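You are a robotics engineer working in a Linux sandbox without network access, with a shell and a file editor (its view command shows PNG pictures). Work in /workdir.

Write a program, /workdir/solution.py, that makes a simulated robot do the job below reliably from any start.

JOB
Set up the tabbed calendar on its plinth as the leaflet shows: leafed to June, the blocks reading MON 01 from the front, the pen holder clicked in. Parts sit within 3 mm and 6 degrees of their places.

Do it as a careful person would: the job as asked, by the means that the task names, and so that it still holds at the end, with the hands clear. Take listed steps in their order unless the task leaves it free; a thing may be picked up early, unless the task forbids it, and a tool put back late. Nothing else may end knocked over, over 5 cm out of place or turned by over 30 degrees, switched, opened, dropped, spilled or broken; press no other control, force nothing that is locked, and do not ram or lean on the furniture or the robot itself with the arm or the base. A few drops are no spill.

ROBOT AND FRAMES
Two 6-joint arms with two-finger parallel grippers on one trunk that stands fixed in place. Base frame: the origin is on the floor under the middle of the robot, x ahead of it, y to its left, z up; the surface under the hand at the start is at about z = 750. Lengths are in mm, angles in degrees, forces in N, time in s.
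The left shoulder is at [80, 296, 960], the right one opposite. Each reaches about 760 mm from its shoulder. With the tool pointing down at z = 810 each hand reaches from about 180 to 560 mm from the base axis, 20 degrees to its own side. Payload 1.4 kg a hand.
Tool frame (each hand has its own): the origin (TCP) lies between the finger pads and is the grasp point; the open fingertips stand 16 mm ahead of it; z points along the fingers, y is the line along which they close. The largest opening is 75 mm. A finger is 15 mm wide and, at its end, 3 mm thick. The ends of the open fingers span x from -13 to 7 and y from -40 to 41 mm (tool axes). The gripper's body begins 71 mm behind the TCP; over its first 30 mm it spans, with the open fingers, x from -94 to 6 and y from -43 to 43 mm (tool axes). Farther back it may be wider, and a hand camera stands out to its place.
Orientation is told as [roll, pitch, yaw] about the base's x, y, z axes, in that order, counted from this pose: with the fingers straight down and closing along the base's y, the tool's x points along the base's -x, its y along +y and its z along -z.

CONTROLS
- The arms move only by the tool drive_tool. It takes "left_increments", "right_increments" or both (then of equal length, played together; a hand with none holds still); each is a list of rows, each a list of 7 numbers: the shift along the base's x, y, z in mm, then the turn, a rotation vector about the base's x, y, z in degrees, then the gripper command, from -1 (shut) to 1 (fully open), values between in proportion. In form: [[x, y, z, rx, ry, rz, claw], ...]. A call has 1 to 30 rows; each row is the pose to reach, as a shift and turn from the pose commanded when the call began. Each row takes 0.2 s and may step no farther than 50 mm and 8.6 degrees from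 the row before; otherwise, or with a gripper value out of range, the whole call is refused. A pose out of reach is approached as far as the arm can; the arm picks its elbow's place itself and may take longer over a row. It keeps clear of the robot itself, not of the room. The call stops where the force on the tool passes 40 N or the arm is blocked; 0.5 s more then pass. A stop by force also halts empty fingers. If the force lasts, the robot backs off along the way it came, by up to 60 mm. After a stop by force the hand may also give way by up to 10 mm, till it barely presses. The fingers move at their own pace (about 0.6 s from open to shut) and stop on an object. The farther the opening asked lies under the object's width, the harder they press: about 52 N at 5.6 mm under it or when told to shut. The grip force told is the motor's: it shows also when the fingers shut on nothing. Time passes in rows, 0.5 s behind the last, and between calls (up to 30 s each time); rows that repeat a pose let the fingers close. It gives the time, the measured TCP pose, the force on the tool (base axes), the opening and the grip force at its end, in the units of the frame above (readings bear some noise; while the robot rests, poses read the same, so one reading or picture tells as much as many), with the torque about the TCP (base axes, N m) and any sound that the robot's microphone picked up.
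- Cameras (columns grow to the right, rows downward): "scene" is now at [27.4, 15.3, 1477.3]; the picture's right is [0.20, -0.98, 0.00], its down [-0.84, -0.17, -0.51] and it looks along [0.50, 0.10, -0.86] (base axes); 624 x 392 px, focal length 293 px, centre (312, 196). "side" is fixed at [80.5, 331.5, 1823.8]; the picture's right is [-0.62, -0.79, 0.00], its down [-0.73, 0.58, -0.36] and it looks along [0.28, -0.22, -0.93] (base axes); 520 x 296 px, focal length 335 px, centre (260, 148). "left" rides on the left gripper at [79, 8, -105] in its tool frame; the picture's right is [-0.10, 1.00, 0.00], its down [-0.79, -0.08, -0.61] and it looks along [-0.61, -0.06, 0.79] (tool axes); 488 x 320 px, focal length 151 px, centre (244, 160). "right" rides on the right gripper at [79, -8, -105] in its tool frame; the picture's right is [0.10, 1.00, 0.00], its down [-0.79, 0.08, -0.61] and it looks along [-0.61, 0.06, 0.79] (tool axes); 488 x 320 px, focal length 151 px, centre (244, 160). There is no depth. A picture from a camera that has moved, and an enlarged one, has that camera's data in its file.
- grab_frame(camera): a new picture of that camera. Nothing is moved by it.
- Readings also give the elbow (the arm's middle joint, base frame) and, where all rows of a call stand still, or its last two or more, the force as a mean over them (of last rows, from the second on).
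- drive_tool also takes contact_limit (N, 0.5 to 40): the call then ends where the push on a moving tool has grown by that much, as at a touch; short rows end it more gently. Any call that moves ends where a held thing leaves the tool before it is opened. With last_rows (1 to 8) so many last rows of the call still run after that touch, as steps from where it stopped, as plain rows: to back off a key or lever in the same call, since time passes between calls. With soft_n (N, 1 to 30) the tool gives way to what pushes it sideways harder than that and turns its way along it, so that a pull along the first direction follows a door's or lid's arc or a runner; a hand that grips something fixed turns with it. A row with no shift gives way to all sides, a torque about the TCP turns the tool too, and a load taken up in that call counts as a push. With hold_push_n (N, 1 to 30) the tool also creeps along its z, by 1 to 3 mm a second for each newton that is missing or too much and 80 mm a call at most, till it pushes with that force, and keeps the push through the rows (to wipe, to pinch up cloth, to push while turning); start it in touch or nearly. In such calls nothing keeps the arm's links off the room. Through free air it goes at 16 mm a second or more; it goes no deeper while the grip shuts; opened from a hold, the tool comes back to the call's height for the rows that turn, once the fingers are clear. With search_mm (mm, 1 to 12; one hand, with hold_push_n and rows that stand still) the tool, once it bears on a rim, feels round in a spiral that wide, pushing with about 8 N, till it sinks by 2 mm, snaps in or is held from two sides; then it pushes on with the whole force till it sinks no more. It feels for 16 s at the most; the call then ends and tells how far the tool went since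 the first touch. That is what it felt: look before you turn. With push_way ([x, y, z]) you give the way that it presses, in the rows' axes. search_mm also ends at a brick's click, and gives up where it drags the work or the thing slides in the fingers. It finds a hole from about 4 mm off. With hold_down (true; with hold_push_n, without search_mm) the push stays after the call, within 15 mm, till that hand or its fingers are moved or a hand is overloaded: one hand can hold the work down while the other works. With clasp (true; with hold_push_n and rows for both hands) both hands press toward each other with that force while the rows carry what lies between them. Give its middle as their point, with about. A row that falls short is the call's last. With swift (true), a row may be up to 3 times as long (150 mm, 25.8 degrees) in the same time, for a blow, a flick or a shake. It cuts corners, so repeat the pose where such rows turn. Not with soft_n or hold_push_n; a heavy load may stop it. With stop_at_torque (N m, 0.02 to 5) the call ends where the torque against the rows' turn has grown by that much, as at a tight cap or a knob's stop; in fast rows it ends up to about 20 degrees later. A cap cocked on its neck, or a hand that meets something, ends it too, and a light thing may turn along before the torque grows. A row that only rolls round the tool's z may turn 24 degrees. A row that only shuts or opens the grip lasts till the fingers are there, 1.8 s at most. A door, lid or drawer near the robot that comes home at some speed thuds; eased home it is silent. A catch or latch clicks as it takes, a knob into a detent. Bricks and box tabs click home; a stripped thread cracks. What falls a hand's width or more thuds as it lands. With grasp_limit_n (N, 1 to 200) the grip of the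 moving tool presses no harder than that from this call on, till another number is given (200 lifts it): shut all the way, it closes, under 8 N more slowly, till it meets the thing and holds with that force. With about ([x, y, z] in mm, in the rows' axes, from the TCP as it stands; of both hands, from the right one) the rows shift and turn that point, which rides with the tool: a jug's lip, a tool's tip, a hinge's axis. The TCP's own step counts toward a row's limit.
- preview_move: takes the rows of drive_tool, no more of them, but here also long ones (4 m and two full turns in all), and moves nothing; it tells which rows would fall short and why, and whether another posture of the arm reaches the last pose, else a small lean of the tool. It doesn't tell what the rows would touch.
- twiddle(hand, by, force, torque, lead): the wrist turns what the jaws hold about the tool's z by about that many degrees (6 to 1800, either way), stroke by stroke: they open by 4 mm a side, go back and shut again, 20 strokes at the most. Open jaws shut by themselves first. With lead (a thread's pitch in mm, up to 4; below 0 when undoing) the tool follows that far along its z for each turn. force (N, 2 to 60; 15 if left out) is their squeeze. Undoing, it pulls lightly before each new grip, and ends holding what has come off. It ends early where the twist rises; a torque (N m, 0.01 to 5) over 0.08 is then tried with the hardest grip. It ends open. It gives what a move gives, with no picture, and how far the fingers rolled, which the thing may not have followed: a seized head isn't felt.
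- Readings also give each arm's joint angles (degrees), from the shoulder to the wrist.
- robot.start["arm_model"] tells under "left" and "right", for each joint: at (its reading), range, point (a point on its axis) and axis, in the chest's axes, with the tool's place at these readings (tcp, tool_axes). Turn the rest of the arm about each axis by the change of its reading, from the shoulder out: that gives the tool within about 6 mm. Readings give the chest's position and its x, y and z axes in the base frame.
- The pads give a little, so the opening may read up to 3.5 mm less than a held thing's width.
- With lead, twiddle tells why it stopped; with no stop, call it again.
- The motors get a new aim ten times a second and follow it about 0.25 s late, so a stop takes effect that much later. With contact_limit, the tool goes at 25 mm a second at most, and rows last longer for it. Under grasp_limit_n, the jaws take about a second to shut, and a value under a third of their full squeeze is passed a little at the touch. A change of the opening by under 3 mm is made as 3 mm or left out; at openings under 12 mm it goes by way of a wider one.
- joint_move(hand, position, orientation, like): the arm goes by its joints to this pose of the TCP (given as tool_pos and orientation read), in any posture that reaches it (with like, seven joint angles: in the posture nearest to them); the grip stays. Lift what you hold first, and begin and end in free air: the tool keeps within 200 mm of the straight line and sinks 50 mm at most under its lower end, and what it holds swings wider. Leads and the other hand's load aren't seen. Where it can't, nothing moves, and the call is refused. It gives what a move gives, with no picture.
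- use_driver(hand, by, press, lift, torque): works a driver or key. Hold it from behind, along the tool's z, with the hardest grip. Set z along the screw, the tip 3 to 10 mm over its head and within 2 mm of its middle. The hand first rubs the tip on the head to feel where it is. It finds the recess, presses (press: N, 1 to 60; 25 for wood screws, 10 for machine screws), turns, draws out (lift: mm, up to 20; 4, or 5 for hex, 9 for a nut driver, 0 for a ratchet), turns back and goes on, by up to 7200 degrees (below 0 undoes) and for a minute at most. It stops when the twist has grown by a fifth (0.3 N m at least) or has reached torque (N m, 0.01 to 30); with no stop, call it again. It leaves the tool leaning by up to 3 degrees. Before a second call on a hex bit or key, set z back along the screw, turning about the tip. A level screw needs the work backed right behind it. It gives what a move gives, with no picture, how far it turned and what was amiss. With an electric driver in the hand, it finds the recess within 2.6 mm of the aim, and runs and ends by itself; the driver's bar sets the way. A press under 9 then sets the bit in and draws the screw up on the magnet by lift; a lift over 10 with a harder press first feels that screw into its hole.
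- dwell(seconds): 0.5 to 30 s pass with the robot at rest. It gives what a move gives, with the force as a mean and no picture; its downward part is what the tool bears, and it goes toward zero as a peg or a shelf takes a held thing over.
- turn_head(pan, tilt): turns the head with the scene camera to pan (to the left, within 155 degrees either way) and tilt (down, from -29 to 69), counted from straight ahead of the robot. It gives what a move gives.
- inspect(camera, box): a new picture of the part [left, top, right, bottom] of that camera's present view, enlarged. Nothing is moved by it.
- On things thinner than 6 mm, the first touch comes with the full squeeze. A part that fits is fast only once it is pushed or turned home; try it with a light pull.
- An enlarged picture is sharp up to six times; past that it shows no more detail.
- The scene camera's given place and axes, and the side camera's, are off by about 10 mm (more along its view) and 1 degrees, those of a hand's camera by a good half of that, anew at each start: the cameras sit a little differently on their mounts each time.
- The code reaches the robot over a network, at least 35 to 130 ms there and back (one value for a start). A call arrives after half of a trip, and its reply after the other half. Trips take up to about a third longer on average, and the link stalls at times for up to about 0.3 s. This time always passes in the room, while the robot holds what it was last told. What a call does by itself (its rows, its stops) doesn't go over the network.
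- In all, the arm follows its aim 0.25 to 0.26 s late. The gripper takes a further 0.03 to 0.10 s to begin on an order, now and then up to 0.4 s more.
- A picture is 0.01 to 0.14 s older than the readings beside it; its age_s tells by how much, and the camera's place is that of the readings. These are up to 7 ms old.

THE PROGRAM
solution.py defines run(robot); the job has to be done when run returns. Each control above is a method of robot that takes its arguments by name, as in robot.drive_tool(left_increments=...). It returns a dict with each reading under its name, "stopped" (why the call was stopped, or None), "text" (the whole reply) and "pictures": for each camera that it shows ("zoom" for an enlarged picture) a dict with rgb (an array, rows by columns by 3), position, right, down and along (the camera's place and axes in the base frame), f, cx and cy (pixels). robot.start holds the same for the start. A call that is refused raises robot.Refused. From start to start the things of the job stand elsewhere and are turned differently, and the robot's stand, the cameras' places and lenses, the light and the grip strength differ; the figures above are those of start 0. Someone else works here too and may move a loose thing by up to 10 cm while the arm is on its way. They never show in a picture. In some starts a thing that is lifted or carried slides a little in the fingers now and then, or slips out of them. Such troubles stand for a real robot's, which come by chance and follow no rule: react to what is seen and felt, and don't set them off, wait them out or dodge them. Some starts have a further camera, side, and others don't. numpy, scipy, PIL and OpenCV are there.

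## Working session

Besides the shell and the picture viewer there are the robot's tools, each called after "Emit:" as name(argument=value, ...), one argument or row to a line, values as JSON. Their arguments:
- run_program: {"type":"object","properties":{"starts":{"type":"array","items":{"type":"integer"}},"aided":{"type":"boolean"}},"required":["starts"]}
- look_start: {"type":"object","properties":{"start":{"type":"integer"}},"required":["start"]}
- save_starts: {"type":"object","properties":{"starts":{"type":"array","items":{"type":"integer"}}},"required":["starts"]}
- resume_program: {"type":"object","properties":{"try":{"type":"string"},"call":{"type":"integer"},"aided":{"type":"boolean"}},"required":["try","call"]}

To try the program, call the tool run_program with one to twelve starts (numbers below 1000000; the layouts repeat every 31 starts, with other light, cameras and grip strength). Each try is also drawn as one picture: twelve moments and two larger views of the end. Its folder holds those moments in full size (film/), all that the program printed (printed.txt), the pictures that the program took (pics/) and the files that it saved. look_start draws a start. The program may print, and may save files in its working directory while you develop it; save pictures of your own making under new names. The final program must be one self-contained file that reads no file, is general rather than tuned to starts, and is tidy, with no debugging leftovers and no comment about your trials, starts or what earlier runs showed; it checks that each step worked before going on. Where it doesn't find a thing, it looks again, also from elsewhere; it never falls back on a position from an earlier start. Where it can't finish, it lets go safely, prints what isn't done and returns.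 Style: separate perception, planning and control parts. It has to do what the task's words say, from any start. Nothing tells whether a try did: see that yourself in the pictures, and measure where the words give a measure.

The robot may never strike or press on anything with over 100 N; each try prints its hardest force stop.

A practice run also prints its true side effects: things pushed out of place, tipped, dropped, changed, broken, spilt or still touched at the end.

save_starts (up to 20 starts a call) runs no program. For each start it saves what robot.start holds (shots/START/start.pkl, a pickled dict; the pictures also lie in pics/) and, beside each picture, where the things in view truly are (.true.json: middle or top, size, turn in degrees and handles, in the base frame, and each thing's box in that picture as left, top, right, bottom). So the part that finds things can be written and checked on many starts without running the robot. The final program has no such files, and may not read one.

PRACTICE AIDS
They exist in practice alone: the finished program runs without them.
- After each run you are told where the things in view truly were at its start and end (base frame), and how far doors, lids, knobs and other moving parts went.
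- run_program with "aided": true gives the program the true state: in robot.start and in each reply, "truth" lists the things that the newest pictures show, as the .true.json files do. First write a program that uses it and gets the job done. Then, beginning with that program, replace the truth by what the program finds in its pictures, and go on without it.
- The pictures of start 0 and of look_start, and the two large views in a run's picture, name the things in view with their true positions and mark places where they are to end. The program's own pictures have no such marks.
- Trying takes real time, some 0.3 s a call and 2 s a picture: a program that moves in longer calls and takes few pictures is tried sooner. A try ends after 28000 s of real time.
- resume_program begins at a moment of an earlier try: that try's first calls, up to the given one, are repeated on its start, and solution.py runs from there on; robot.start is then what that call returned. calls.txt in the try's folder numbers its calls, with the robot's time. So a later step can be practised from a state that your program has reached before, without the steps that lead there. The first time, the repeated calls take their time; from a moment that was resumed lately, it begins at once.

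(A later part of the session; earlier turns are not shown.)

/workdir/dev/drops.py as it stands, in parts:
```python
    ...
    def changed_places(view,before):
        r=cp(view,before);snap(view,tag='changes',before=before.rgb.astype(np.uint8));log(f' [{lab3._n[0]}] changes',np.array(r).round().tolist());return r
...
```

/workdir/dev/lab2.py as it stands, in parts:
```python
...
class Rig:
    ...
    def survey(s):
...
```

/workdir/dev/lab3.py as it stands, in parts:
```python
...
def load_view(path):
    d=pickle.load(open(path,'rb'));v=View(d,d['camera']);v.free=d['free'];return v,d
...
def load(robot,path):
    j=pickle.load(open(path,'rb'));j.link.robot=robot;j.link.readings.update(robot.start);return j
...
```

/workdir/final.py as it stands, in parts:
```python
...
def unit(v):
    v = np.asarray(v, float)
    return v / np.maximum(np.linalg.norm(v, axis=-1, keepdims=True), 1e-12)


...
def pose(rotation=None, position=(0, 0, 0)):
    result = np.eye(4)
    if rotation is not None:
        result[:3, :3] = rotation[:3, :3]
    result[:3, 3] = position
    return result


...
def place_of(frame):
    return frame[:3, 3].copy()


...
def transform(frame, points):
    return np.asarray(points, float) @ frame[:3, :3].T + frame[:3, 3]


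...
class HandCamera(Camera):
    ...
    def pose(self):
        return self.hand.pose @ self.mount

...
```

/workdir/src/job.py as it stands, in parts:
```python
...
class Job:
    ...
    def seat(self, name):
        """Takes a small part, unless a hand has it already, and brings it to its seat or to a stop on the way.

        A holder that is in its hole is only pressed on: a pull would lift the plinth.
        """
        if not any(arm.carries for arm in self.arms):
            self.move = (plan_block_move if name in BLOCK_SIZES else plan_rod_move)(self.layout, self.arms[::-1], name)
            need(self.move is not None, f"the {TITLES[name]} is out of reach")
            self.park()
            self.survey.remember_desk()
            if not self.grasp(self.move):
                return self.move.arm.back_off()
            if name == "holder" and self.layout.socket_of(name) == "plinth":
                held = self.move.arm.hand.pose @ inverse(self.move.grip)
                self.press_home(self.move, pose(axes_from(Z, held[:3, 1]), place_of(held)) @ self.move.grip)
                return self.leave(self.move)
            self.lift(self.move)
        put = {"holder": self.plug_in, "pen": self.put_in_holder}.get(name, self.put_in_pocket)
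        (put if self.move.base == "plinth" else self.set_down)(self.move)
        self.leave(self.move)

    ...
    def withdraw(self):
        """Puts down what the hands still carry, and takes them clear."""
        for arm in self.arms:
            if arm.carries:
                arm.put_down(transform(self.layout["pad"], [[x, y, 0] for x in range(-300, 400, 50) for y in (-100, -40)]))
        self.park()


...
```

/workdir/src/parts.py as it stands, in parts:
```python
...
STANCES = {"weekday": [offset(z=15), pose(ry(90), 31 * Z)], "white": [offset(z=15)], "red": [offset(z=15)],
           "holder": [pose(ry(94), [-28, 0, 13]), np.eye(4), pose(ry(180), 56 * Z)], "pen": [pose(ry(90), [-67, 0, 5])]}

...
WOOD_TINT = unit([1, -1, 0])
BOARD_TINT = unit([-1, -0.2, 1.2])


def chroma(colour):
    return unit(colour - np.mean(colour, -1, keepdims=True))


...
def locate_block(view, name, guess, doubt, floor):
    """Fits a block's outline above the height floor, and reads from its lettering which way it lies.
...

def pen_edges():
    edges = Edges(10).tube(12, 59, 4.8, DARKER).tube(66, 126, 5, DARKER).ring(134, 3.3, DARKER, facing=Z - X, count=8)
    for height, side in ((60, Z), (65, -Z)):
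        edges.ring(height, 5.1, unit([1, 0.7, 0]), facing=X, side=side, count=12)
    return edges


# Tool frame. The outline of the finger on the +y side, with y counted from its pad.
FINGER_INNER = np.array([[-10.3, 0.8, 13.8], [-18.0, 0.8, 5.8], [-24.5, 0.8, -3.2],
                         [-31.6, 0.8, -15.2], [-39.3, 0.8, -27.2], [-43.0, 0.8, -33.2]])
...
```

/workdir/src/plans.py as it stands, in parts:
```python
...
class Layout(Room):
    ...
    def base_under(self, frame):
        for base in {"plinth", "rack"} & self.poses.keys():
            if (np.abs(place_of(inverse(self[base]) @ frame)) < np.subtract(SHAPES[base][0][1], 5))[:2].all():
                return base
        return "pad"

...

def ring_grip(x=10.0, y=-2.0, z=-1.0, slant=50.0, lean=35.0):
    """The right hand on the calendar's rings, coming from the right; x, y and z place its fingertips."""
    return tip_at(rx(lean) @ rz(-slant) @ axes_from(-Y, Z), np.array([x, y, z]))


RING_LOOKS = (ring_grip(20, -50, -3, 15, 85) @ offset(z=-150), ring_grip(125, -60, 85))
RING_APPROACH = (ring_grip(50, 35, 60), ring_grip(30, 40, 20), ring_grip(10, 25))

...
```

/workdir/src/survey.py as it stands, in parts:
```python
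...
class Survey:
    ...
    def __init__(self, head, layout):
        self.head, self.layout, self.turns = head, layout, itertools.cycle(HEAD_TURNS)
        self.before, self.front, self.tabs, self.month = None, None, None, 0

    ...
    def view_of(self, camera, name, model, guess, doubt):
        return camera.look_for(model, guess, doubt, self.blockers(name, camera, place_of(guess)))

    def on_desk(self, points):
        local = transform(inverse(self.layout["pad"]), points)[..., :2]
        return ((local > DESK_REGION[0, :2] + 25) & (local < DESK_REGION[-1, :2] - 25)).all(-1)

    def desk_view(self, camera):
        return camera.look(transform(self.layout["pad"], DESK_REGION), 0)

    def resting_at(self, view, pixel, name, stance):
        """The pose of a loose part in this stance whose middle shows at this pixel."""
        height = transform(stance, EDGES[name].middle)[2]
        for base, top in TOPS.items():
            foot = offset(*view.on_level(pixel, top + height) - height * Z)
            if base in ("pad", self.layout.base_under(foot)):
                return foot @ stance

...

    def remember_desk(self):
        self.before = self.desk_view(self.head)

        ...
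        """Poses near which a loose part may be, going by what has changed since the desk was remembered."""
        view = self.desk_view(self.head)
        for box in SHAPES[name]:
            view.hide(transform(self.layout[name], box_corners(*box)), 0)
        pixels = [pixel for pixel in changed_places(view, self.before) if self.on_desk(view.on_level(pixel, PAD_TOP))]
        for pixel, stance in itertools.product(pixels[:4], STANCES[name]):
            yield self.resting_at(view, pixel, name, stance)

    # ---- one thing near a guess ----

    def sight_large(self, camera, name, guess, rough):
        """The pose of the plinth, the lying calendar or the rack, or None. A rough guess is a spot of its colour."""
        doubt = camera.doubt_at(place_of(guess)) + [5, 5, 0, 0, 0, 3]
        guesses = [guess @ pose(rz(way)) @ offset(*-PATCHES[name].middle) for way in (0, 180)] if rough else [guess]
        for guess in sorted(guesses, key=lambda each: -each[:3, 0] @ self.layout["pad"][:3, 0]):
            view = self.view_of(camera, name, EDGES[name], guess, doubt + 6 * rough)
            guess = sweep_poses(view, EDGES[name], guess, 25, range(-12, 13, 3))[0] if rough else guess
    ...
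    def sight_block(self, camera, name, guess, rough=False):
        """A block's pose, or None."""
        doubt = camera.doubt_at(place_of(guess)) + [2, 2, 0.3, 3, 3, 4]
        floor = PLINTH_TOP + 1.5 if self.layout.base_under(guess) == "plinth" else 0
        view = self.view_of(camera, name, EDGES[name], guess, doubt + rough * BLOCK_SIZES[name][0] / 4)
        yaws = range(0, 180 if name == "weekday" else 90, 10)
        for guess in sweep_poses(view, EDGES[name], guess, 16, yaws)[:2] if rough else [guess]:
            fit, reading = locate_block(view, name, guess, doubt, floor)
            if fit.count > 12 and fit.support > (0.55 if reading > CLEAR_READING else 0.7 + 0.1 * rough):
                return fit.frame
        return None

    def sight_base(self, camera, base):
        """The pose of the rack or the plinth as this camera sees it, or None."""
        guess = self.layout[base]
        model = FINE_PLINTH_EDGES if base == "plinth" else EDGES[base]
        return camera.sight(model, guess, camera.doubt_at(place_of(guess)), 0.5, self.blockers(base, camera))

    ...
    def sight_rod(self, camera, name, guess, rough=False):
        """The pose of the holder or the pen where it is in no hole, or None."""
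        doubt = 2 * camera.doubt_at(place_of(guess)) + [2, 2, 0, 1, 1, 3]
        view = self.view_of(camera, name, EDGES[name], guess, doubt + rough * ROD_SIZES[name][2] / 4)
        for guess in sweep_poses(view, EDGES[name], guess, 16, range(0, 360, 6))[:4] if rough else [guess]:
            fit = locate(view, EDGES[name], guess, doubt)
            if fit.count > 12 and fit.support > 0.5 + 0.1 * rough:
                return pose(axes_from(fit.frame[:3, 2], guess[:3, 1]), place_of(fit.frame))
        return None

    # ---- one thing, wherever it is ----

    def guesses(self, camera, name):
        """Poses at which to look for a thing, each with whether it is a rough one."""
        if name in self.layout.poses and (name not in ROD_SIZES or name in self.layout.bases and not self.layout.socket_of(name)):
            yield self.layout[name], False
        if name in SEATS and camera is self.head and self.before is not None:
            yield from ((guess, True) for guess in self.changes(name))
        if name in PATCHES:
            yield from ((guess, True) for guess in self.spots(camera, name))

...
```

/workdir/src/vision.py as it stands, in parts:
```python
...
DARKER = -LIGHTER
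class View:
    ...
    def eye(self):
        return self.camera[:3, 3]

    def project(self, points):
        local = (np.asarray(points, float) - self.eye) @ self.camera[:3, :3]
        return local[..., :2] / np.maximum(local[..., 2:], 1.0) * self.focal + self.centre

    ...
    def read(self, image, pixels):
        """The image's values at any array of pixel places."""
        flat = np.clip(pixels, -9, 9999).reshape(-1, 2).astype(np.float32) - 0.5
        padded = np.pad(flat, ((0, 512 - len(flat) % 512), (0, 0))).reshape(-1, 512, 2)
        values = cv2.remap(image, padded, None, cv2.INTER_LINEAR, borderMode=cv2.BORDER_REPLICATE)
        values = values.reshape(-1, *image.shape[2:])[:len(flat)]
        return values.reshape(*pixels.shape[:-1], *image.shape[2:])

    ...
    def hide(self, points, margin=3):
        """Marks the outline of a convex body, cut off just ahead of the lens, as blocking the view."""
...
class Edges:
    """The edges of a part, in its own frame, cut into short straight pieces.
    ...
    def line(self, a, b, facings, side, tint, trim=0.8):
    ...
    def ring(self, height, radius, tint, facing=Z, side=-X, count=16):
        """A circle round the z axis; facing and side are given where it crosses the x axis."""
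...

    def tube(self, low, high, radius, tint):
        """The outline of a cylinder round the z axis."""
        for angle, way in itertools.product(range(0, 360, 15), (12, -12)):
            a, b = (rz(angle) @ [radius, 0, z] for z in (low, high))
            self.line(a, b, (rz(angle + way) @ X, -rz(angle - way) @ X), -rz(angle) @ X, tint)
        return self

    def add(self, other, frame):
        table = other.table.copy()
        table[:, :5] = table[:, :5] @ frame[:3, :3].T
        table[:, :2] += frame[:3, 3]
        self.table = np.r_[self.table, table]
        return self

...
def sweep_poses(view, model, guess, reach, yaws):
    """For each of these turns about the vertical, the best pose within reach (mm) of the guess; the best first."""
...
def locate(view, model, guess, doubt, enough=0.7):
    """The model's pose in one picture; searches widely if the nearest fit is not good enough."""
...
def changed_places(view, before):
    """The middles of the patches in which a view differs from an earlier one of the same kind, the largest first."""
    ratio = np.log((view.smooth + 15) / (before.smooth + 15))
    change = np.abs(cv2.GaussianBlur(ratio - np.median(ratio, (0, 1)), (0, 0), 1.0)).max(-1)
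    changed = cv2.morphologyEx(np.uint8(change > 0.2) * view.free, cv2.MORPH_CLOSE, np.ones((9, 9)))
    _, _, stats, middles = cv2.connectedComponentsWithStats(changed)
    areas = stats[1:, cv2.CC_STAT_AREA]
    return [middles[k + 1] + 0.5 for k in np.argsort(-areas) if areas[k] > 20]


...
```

View /tmp/a.png

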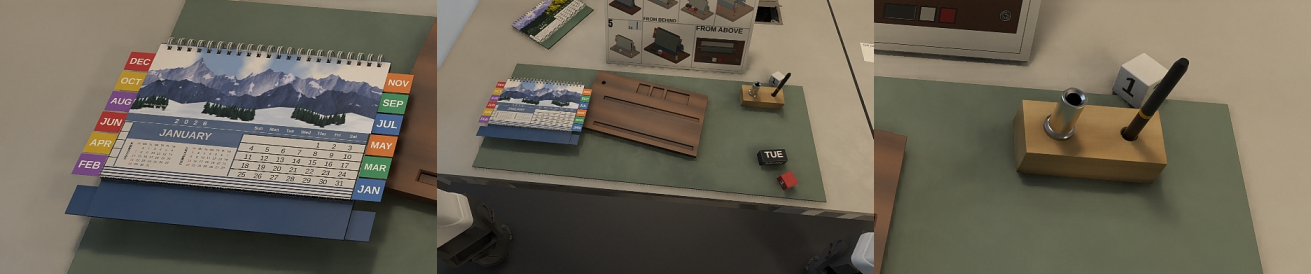

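```bash
cd /workdir && grep -A34 'DROPPED pen' runs/063_start46/log.txt | tail -n +8 | sed -E 's/ sp .*//; s/ +/ /g' | cut -c1-150; grep -c 'hover pen' runs/063_start46/log.txt;  grep 'hover pen' runs/063_start46/log.txt | sed -E 's/ +/ /g'| cut -c1-62
```

```text
 [161] changes [[418.0, 146.0], [566.0, 349.0], [478.0, 147.0]]
 [162] sight_rod_pen 0.45 14 [ 2.3 -2.7 0.1 -0. 0. 0.9]
 [163] sight_rod_pen 0.73 27 [-0.2 2.9 -0. -0.2 0.3 5.1]
## is_seated_pen False [ 20.3 179.7 -19. 46.7 80.5 -47. ] call 494 t 564.4 cube[-0.3 0.4 -0.3] 0/0 cale[ 0.6 -0.3 -0.8] 0/76 bloc[-0.4 0.4 -0.3] 0/0 c
## at pen [188. 68. -13.] err [ -1.6 -11.9 0.4] tilt 90 90
## move pen r grip 50 tool 40 to plinth 0
 [164] sight_rod_pen 0.88 35 [ 6.4 5.2 -7.3 -0.9 0.5 0.2]
 [165] measure_grip 0.33 6 [-0. -0.2 0.6 0. 0.1 0. ]
 [166] measure_grip 0.67 11 [-2.3 0.3 -4.6 0.6 6.7 0.6]
 [167] measure_grip 0.33 11 [-0. 0.2 -0.4 0.1 0.3 0.1]
 [168] measure_grip 0.68 17 [ 5.1 -0.7 9.6 -0.6 -1.7 -0.6]
 [169] sight_plinth_past_pen 0.94 29 [-5.2 3.1 -0.5 0.5 0.1 0.4]
 [170] sight_plinth_past_pen 0.83 19 [-0.4 0.7 -0.2 0.1 0.1 0.1]
## hover pen right true-believed [ 0.3 -3.3 6. ] tilt 177 0 toolz [ 0.5 0.5 -0.7] grip [-5.6 0.5 2.2 -0.1 -5. -0. ] call 516
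 [171] measure_grip 0.73 19 [-0.1 0.7 -4. -0.3 -1.3 -0.3]
## TROUBLE seat_pen the desk pen missed its holder call 521 t 598.3 [36.1, 8.6]
 [174] sight_large_plinth 0.67 46 [ 0. 0. -0.1 0. -0. 0. ]
## is_seated_pen False [ 20.4 179.7 -19. 46.7 80.5 -47. ] call 525 t 600.1 cube[-0.3 0.4 -0.3] 0/0 cale[ 0.6 -0.3 -0.8] 0/76 bloc[-0.4 0.4 -0.3] 0/0 c
 [175] measure_grip 0.62 16 [-0. -0.3 -0.8 0. -0.2 0. ]
 [176] measure_grip 0.67 18 [ 0.7 -0.4 -1.9 -0. -0.2 -0.1]
 [177] sight_plinth_past_pen 0.77 14 [-2.4 3. -0.6 -0.2 0. 0.4]
 [178] sight_plinth_past_pen 0.83 16 [ 0.2 1.3 -0. 0.1 0. 0.2]
## hover pen right true-believed [-2.2 0.4 3.2] tilt 177 1 toolz [ 0.5 0.5 -0.7] grip [-6. 1.2 -2.5 -0.5 -3.4 -0. ] call 536
 [179] measure_grip 0.8 18 [-0.2 0.7 -5.7 -0.2 -1.6 -0.2]
## TROUBLE seat_pen the desk pen missed its holder call 541 t 613.8 [36.1, 8.6]
 [182] sight_large_plinth 0.65 45 [ 0. 0. -0.1 0. -0. 0. ]
## is_seated_pen False [ 20.4 179.7 -19. 46.7 80.5 -47. ] call 545 t 615.5 cube[-0.3 0.4 -0.3] 0/0 cale[ 0.6 -0.3 -0.8] 0/76 bloc[-0.4 0.4 -0.3] 0/0 c
 [183] measure_grip 0.72 13 [ 0. -0.3 -0.6 0.1 -0.4 0.1]
5
## hover pen right true-believed [ 0.3 -3.3 6. ] tilt 177 0 to
## hover pen right true-believed [-2.2 0.4 3.2] tilt 177 1 too
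## hover pen right true-believed [-2. -3.3 -3.4] tilt 175 0 to
## hover pen right true-believed [-2.2 2.7 -4.6] tilt 174 0 to
## hover pen right true-believed [-2.7 0.8 -2.2] tilt 174 1 to
```

```bash
cd /workdir && cat > /tmp/t.py <<'E'
from lab3 import *
rows=[]
for n in (163,164):
    v,d=load_view(f'/workdir/runs/063_start46/view_{n}.pkl');f=d['frame']
    mid=transform(f,67*Z);side=unit(np.cross(f[:3,2],v.eye-mid))
    zz,ss=np.meshgrid(np.arange(-25,155,1/7),np.arange(-12,12,1/7))
    im=v.read(v.rgb,v.project(place_of(f)+zz[...,None]*f[:3,2]+ss[...,None]*side));im=np.ascontiguousarray(np.clip(im*1.6,0,255).astype(np.uint8)[:,:,::-1])
    for z in range(-20,155,10): cv2.line(im,((z+25)*7,0),((z+25)*7,12),(0,255,255),1);cv2.putText(im,str(z),((z+25)*7+2,22),0,0.4,(0,255,255))
    rows.append(im)
cv2.imwrite('/tmp/a.png',np.vstack(rows))
E
./py /tmp/t.py
```

```text
(no output)
```

View /tmp/a.png

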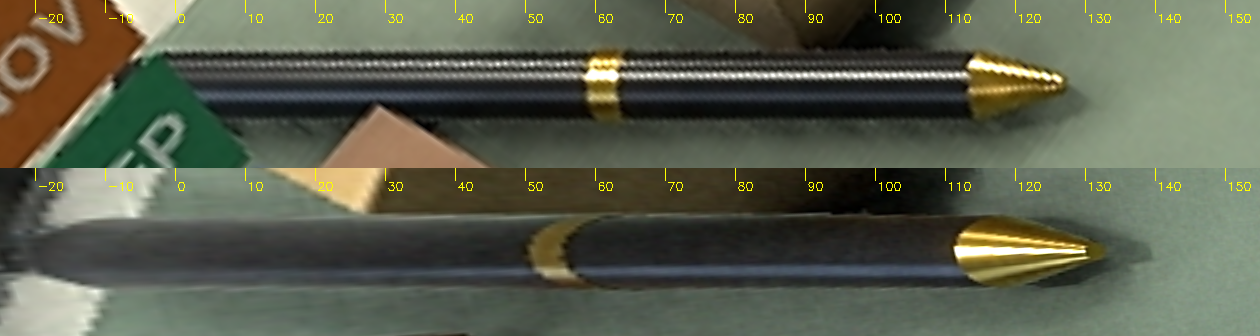

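```bash
cd /workdir && grep -B9 'DROPPED pen' runs/063_start46/log.txt | grep '\[1' | cut -c1-40; python3 -c "
import json,glob
for t in json.load(open(sorted(glob.glob('shots/0/pics/*scene.true.json'))[0])):
    if t['name']=='desk pen': print(t)"; cat > /tmp/t.py <<'E'
from lab3 import *
rows=[]
for n in sys.argv[2:]:
    v,d=load_view(f'/workdir/runs/{sys.argv[1]}/view_{n}.pkl');f=d['frame']
    mid=transform(f,67*Z);side=unit(np.cross(f[:3,2],v.eye-mid))
    zz,ss=np.meshgrid(np.arange(-15,145,1/7),np.arange(-9,9,1/7))
    im=v.read(v.rgb,v.project(place_of(f)+zz[...,None]*f[:3,2]+ss[...,None]*side));im=np.ascontiguousarray(np.clip(im*1.6,0,255).astype(np.uint8)[:,:,::-1])
    for z in range(-10,145,10): cv2.line(im,((z+15)*7,0),((z+15)*7,12),(0,255,255),1);cv2.putText(im,str(z),((z+15)*7+2,22),0,0.4,(0,255,255))
    rows.append(im)
cv2.imwrite('/tmp/a.png',np.vstack(rows))
E
./py /tmp/t.py 063_start46 $(grep -B9 'DROPPED pen' runs/063_start46/log.txt | grep -E 'socketed_pen|measure_grip' | sed -E 's/ \[([0-9]+).*/\1/')
```

```text
 [148] sight_large_plinth 0.67 46 [-0.  
 [149] sight_large_rack 0.91 47 [ 0.   0
 [150] sight_socketed_pen 0.9 46 [ 1.1  
## is_seated_pen False [152.5 133.6 -18.
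 [151] sight_base 0.98 45 [-0.3 -3.7 -3.
 [152] sight_socketed_pen 0.84 37 [ 0.8 
 [153] measure_grip 0.85 23 [ 0.3 -0.1  Traceback (most recent call last):
  File "<string>", line 4, in <module>
    if t['name']=='desk pen': print(t)
       ~^^^^^^^^
TypeError: string indices must be integers, not 'str'
```

View /tmp/a.png

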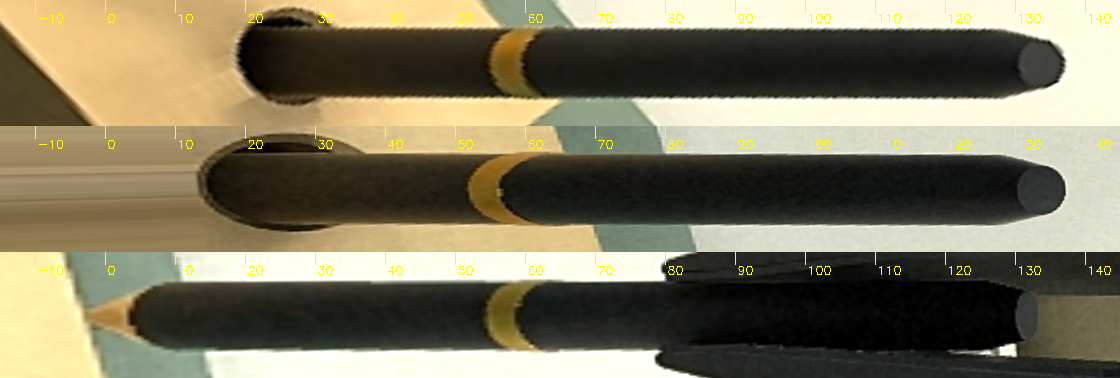

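```bash
cd /workdir && grep -v settled runs/063_start46/trace.txt | awk '$1>=606 && $1<=615' | cut -c1-100; grep 'HALT right right' runs/063_start46/log.txt | cut -c140-400; python3 - <<'E'
def sub(path,old,new):
    s=open(path).read(); assert s.count(old)==1,(path,old,s.count(old)); open(path,'w').write(s.replace(old,new))
open('/workdir/dev/ed.py','w').write('''def sub(path,old,new):
    path='/workdir/src/'+path+'.py'
    s=open(path).read(); assert s.count(old)==1,(path,old,s.count(old)); open(path,'w').write(s.replace(old,new))
def between(path,first,last,new):
    path='/workdir/src/'+path+'.py'
    s=open(path).read(); a=s.index(first); b=s.index(last,a); open(path,'w').write(s[:a]+new+s[b:])
''')
E
cat > /tmp/e.py <<'E'
from ed import *
between('vision','    def tube(','    def add(','''    def tube(self, low, high, radius, tint, taper=0.0):
        """The outline of a cylinder round the z axis, or of a cone whose radius shrinks by taper on the way up."""
        outward = np.array([high - low, 0, taper])
        for angle, way in itertools.product(range(0, 360, 15), (12, -12)):
            a, b = rz(angle) @ [radius, 0, low], rz(angle) @ [radius - taper, 0, high]
            self.line(a, b, (rz(angle + way) @ outward, -rz(angle - way) @ outward), -rz(angle) @ X, tint)
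        return self

''')
between('parts','def pen_edges','# Tool frame','''def pen_edges():
    """The dark barrel, with its golden point and band."""
    edges = Edges(10).tube(12, 59, 4.8, DARKER).tube(66, 126, 5, DARKER).ring(134, 3.3, DARKER, facing=Z - X, count=8)
    for height, radius, side in ((10.5, 4.7, -Z), (60, 5.1, Z), (65, 5.1, -Z)):
        edges.ring(height, radius, GOLD_TINT, facing=X, side=side, count=12)
    return edges.add(Edges(5).tube(-3.3, 10.5, 0.7, chroma(GOLD_TINT), taper=-3.9), np.eye(4))


''')
sub('parts','BOARD_TINT = unit([-1, -0.2, 1.2])\n','BOARD_TINT = unit([-1, -0.2, 1.2])\nGOLD_TINT = unit([1, 0.7, 0])\n')
sub('parts','''           "holder": [pose(ry(94), [-28, 0, 13]), np.eye(4), pose(ry(180), 56 * Z)], "pen": [pose(ry(90), [-67, 0, 5])]}''',
'''           "holder": [pose(ry(94), [-28, 0, 13]), pose(ry(-94), [28, 0, 13]), np.eye(4), pose(ry(180), 56 * Z)],
           "pen": [pose(ry(90), [-67, 0, 5]), pose(ry(-90), [67, 0, 5])]}''')
sub('survey','self.before, self.front, self.tabs, self.month = None, None, None, 0','self.earlier, self.front, self.tabs, self.month = {}, None, None, 0')
between('survey','    def remember_desk','    # ---- one thing near a guess','''    def remember_desk(self, name):
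        """Keeps a view of the desk from before a loose part is first taken."""
        if name not in self.earlier:
            self.earlier[name] = self.desk_view(self.head)
            for corners in self.layout.corners(name):
                self.earlier[name].hide(corners, 0)

    def changes(self, name):
        """Poses near which a loose part may be, going by what has changed since then."""
        view = self.desk_view(self.head)
        frames = [self.resting_at(view, pixel, name, STANCES[name][0]) for pixel in changed_places(view, self.earlier[name])]
        return [frame for frame in frames if self.on_desk(transform(frame, EDGES[name].middle))][:4]

    def candidates(self, camera, name, guess, doubt, rough):
        """A view of where a loose part may be, and the poses to try: near a rough guess, the best ones of each stance."""
        size, models = PART_SIZES[name].max(), [each[name] for each in (EDGES, GLARING_EDGES) if name in each]
        view = self.view_of(camera, name, EDGES[name], guess, doubt + rough * size / 4)
        if not rough:
            return view, [guess]
        pixel, reach = view.project(transform(guess, EDGES[name].middle)), 11 + size / 6
        starts = [self.resting_at(view, pixel, name, stance) for stance in STANCES[name]]
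        yaws = np.arange(0, 90 if np.ptp(PART_SIZES[name]) == 0 else 180, 7.5)
        return view, [sweep_poses(view, model, frame, reach / 3, (-3, 0, 3))[0] for start, model in itertools.product(starts, models)
                      for frame in sweep_poses(view, model, start, reach, yaws)[:2]]

''')
between('survey','''        floor = PLINTH_TOP + 1.5''','    def sight_base','''        floor = PLINTH_TOP + 1.5 if self.layout.base_under(guess) == "plinth" else 0
        view, guesses = self.candidates(camera, name, guess, doubt, rough)
        fits = [(fit.support + reading / 3, fit.frame) for fit, reading in (locate_block(view, name, each, doubt, floor) for each in guesses)
                if fit.count > 12 and fit.support > (0.55 if reading > CLEAR_READING else 0.7 + 0.1 * rough)]
        return max(fits, key=lambda each: each[0])[1] if fits else None

''')
between('survey','''        view = self.view_of(camera, name, EDGES[name], guess, doubt + rough * ROD''','    # ---- one thing, wherever','''        view, guesses = self.candidates(camera, name, guess, doubt, rough)
        fit = max((locate(view, EDGES[name], each, doubt) for each in guesses), key=lambda each: each.count * each.support ** 2)
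        return fit.frame if fit.count > 16 and fit.support > 0.55 + 0.05 * rough else None

''')
sub('survey','if name in SEATS and camera is self.head and self.before is not None:','if name in self.earlier and camera is self.head:')
sub('vision','* view.free, cv2.MORPH_CLOSE','* before.free, cv2.MORPH_CLOSE')
sub('job','self.survey.remember_desk()','self.survey.remember_desk(name)')
sub('job','for x in range(-300, 400, 50) for y in (-100, -40)]','for y in (60, 0, -60) for x in range(-300, 400, 50)]')
sub('plans','''def ring_grip(x=10.0, y=-2.0, z=-1.0, slant=50.0, lean=35.0):''','''def ring_grip(x=22.0, y=-2.0, z=-1.0, slant=57.0, lean=35.0):''')
sub('plans','ring_grip(125, -60, 85))','ring_grip(125, -60, 85, 50))')
sub('plans','(ring_grip(50, 35, 60), ring_grip(30, 40, 20), ring_grip(10, 25))','(ring_grip(55, 35, 60, 50), ring_grip(38, 40, 20), ring_grip(22, 25))')
E
./py /tmp/e.py; sed -n 1,12p dev/mock.py | cut -c1-160; tail -12 dev/mock.py | cut -c1-200
```

```text
611 675.2 l 14 cameras/go/send2 [388.2, 40.8, 945.1] [-8.5, 8.2, 65.3] w 36.1 0.0 F [-2.9, 3.0, -1.2
613 677.3 r 7 carry_to/go/send2 [365.8, -185.5, 992.7] [-12.0, 59.7, 122.5] w 8.6 51.8 F [-2.1, -2.0
614 678.1 r 0 go/send2/stay [365.6, -185.4, 993.0] [-12.0, 59.7, 122.5] w 8.6 51.7 F [0.1, -0.4, 0.8
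 0.0 degrees) [ 51.   13.6 115.2  59.4 150.1 -73.8]
"""./py dev/mock.py START... : dry run of solution.py on a kinematic robot; every fit returns its guess."""
import sys,os,pickle,runpy,json,time
os.makedirs('/tmp/runs/mock',exist_ok=True);os.chdir('/tmp/runs/mock')
for f in os.listdir('.'): os.remove(f)
sys.path[:0]=['/workdir/src','/workdir/dev']
import vision
vision.locate=lambda view,model,guess,*a,**k: vision.Fit(guess,1.0,100,vision.np.zeros(6))
from lab3 import *
import lab3
from offroom import truths
lab3.snap=lambda *a,**k:None
import job,survey,offroom
            rows=a.get(k+'_increments')
            if rows:
                json.dumps(a);R=np.array(rows);D=np.diff(np.r_[np.zeros((1,7)),R],axis=0)
                assert len(R)<=30 and np.linalg.norm(D[:,:3],axis=1).max()<=50 and abs(R[:,6]).max()<=1
                for row in R:
                    g=nudged(s.aim[k],row);q,_=h.chain.solve(g,s.q[k]);s.q[k]=np.clip(s.q[k],q-h.DEAD_BAND,q+h.DEAD_BAND)
                s.aim[k]=g;T=h.chain.forward(s.q[k]);s.r[k+'_tool_pos']=T[:3,3];s.r[k+'_orientation']=Rotation.from_matrix(T[:3,:3]@TOOL_DOWN).as_euler('xyz',degrees=True)
                s.r[k+'_joint angles']=np.insert(s.q[k],2,0);s.r[k+'_gripper_width']=(R[-1,6]+1)*37.5;s.r['clock']=round(s.r['clock']+.2*len(R)+.6,1)
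        return s.reply()
lab3.MOCK=True
for n in sys.argv[1:]:
    job.MONTH=0;t=time.time();m=Mock(int(n));runpy.run_path('/workdir/solution.py')['run'](m);print('mock',n,'clock',m.r['clock'],'calls',m._n,f'cpu {time.time()-t:.0f}')
```

```bash
cd /workdir && ls && ls src dev backup && wc src/*.py && cat rs rd sm sd tr py && cat build.py
```

```text
backup
build.py
dbg
dev
final.py
mont.py
pics
py
rd
rs
runs
sd
shots
show
sm
solution.py
src
start0
tr
backup:
src_0618
src_0700

dev:
__pycache__
base.py
blockset.py
crop.py
driver_blocks.py
driver_full.py
drops.py
ed.py
grips.py
kin.py
lab.py
lab2.py
lab3.py
mdl0.py
mock.py
off.py
offroom.py
offsurvey.py
rodplan.py
util.py
wrap.py

src:
__pycache__
arms.py
cell.py
eyes.py
geometry.py
header.txt
job.py
parts.py
plans.py
room.py
survey.py
vision.py
   313   1640  14972 src/arms.py
   107    514   4893 src/cell.py
   108    548   4889 src/eyes.py
   127    359   3067 src/geometry.py
   507   2858  26574 src/job.py
   314   2268  16690 src/parts.py
   406   2807  20488 src/plans.py
   186   1035   8719 src/room.py
   263   1783  15237 src/survey.py
   421   2677  21449 src/vision.py
  2752  16489 136978 total
#!/bin/bash
# rs RUN CALL [RUN CALL ...] : make solution.py resume from the state whose clock matches; no args: plain dev wrapper
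cp /workdir/dev/wrap.py /workdir/solution.py
if [ -n "$1" ]; then l=""; while [ -n "$1" ]; do l="$l'/workdir/runs/$1/state_$2.pkl',"; shift 2; done
echo "def run(robot): resume(robot,min([$l],key=lambda p:abs(pickle.load(open(p,'rb')).link.readings['clock']-robot.start['clock'])))" >> /workdir/solution.py; fi
exit 0
#!/bin/bash
# rd NAMES SEED [RUN CALL ...]: dev wrapper that drops these parts once
n=$1; s=$2; shift 2; /workdir/rs "$@"
echo "import drops; drops.watch(); drops.hook('$n'.split(','),$s)" >> /workdir/solution.py
#!/bin/bash
# sm RUN : short summary of the checks and attempts
for r in "$@"; do d=$(ls -d /workdir/runs/$r*); for x in $d; do echo "== $(basename $x)"; grep -E '^##|HALT' $x/log.txt | awk '/^## (is_ready|get_ready|plinth_faces_front True|calendar_stands False|turn_leaf|seat_.* None|shows_june False)/{next} /is_seated.*False \[ *-?[0-9][0-9][0-9]/{next} {print}' | sed -E 's/ +/ /g; s/^## //; s/\[ /[/g' | awk '{ if ($1 ~ /is_seated/ && !last) {sub(/ t [0-9.]+ .*/,"")} print }' | cut -c1-170; grep '^## ' $x/log.txt | grep -E 'cale\[' | tail -1 | sed -E 's/.* t [0-9.]+ /END /; s/ +/ /g; s/\[ /[/g'; done; done
#!/bin/bash
for x in $(ls -d /workdir/runs/$1*); do echo "== $(basename $x)"; grep -E '^## (at|move|TROUBLE|DROPPED)|HALT' $x/log.txt | awk '{a[NR]=$0} END{for(i=1;i<=NR;i++){ if (a[i+1]~/DROPPED/||a[i+2]~/DROPPED/||a[i-1]~/DROPPED/) continue; print a[i]}}' | sed -E 's/ +/ /g; s/^## //; s/\[ /[/g; s/ t [0-9.]+ .*//; s/\. / /g; s/\.\]/]/g; s/DROPPED ([a-z]+) .* call/D \1/; s/^(at|move) [a-z]+/ \1/' | uniq -w 45 | cut -c1-150| awk '/^ move/{printf " |%s",$0;next}{printf "\n%s",$0}' | tail -n +2; echo; grep '^## ' $x/log.txt | grep -E 'cale\[' | tail -1 | sed -E 's/.* t [0-9.]+ /END /; s/ +/ /g; s/\[ /[/g'; rm -rf $x/pics; done
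#!/bin/bash
# tr RUN from to
awk -v a=$2 -v b=$3 '{ if ($1 ~ /^[0-9]+$/) { if ($1>b) exit; p=($1>=a) } if (p) print }' /workdir/runs/$1/trace.txt | sed -E 's#/send2##; s/ +/ /g; s/\[ /[/g' | cut -c1-170
#!/bin/bash
rm -f /tmp/a.png
PYTHONPATH=$PYTHONPATH:/workdir/dev:/workdir/src exec python3 "$@"
"""Joins src/*.py into final.py."""
import re
order=['geometry','vision','parts','eyes','survey','room','plans','arms','cell','job']
out=open('/workdir/src/header.txt').read()
for m in order:
    s=re.sub(r'^from (%s) import \*\n'%'|'.join(order),'',open(f'/workdir/src/{m}.py').read())
    imports=re.search(r'^import itertools.*?import Rotation\n\n',s,re.S|re.M)
    if imports: out+=imports[0].rstrip()+'\n';s=s.replace(imports[0],'')
    out+='\n\n'+s.strip()+'\n'
open('/workdir/final.py','w').write(out);print(len(out.splitlines()),'lines')
```

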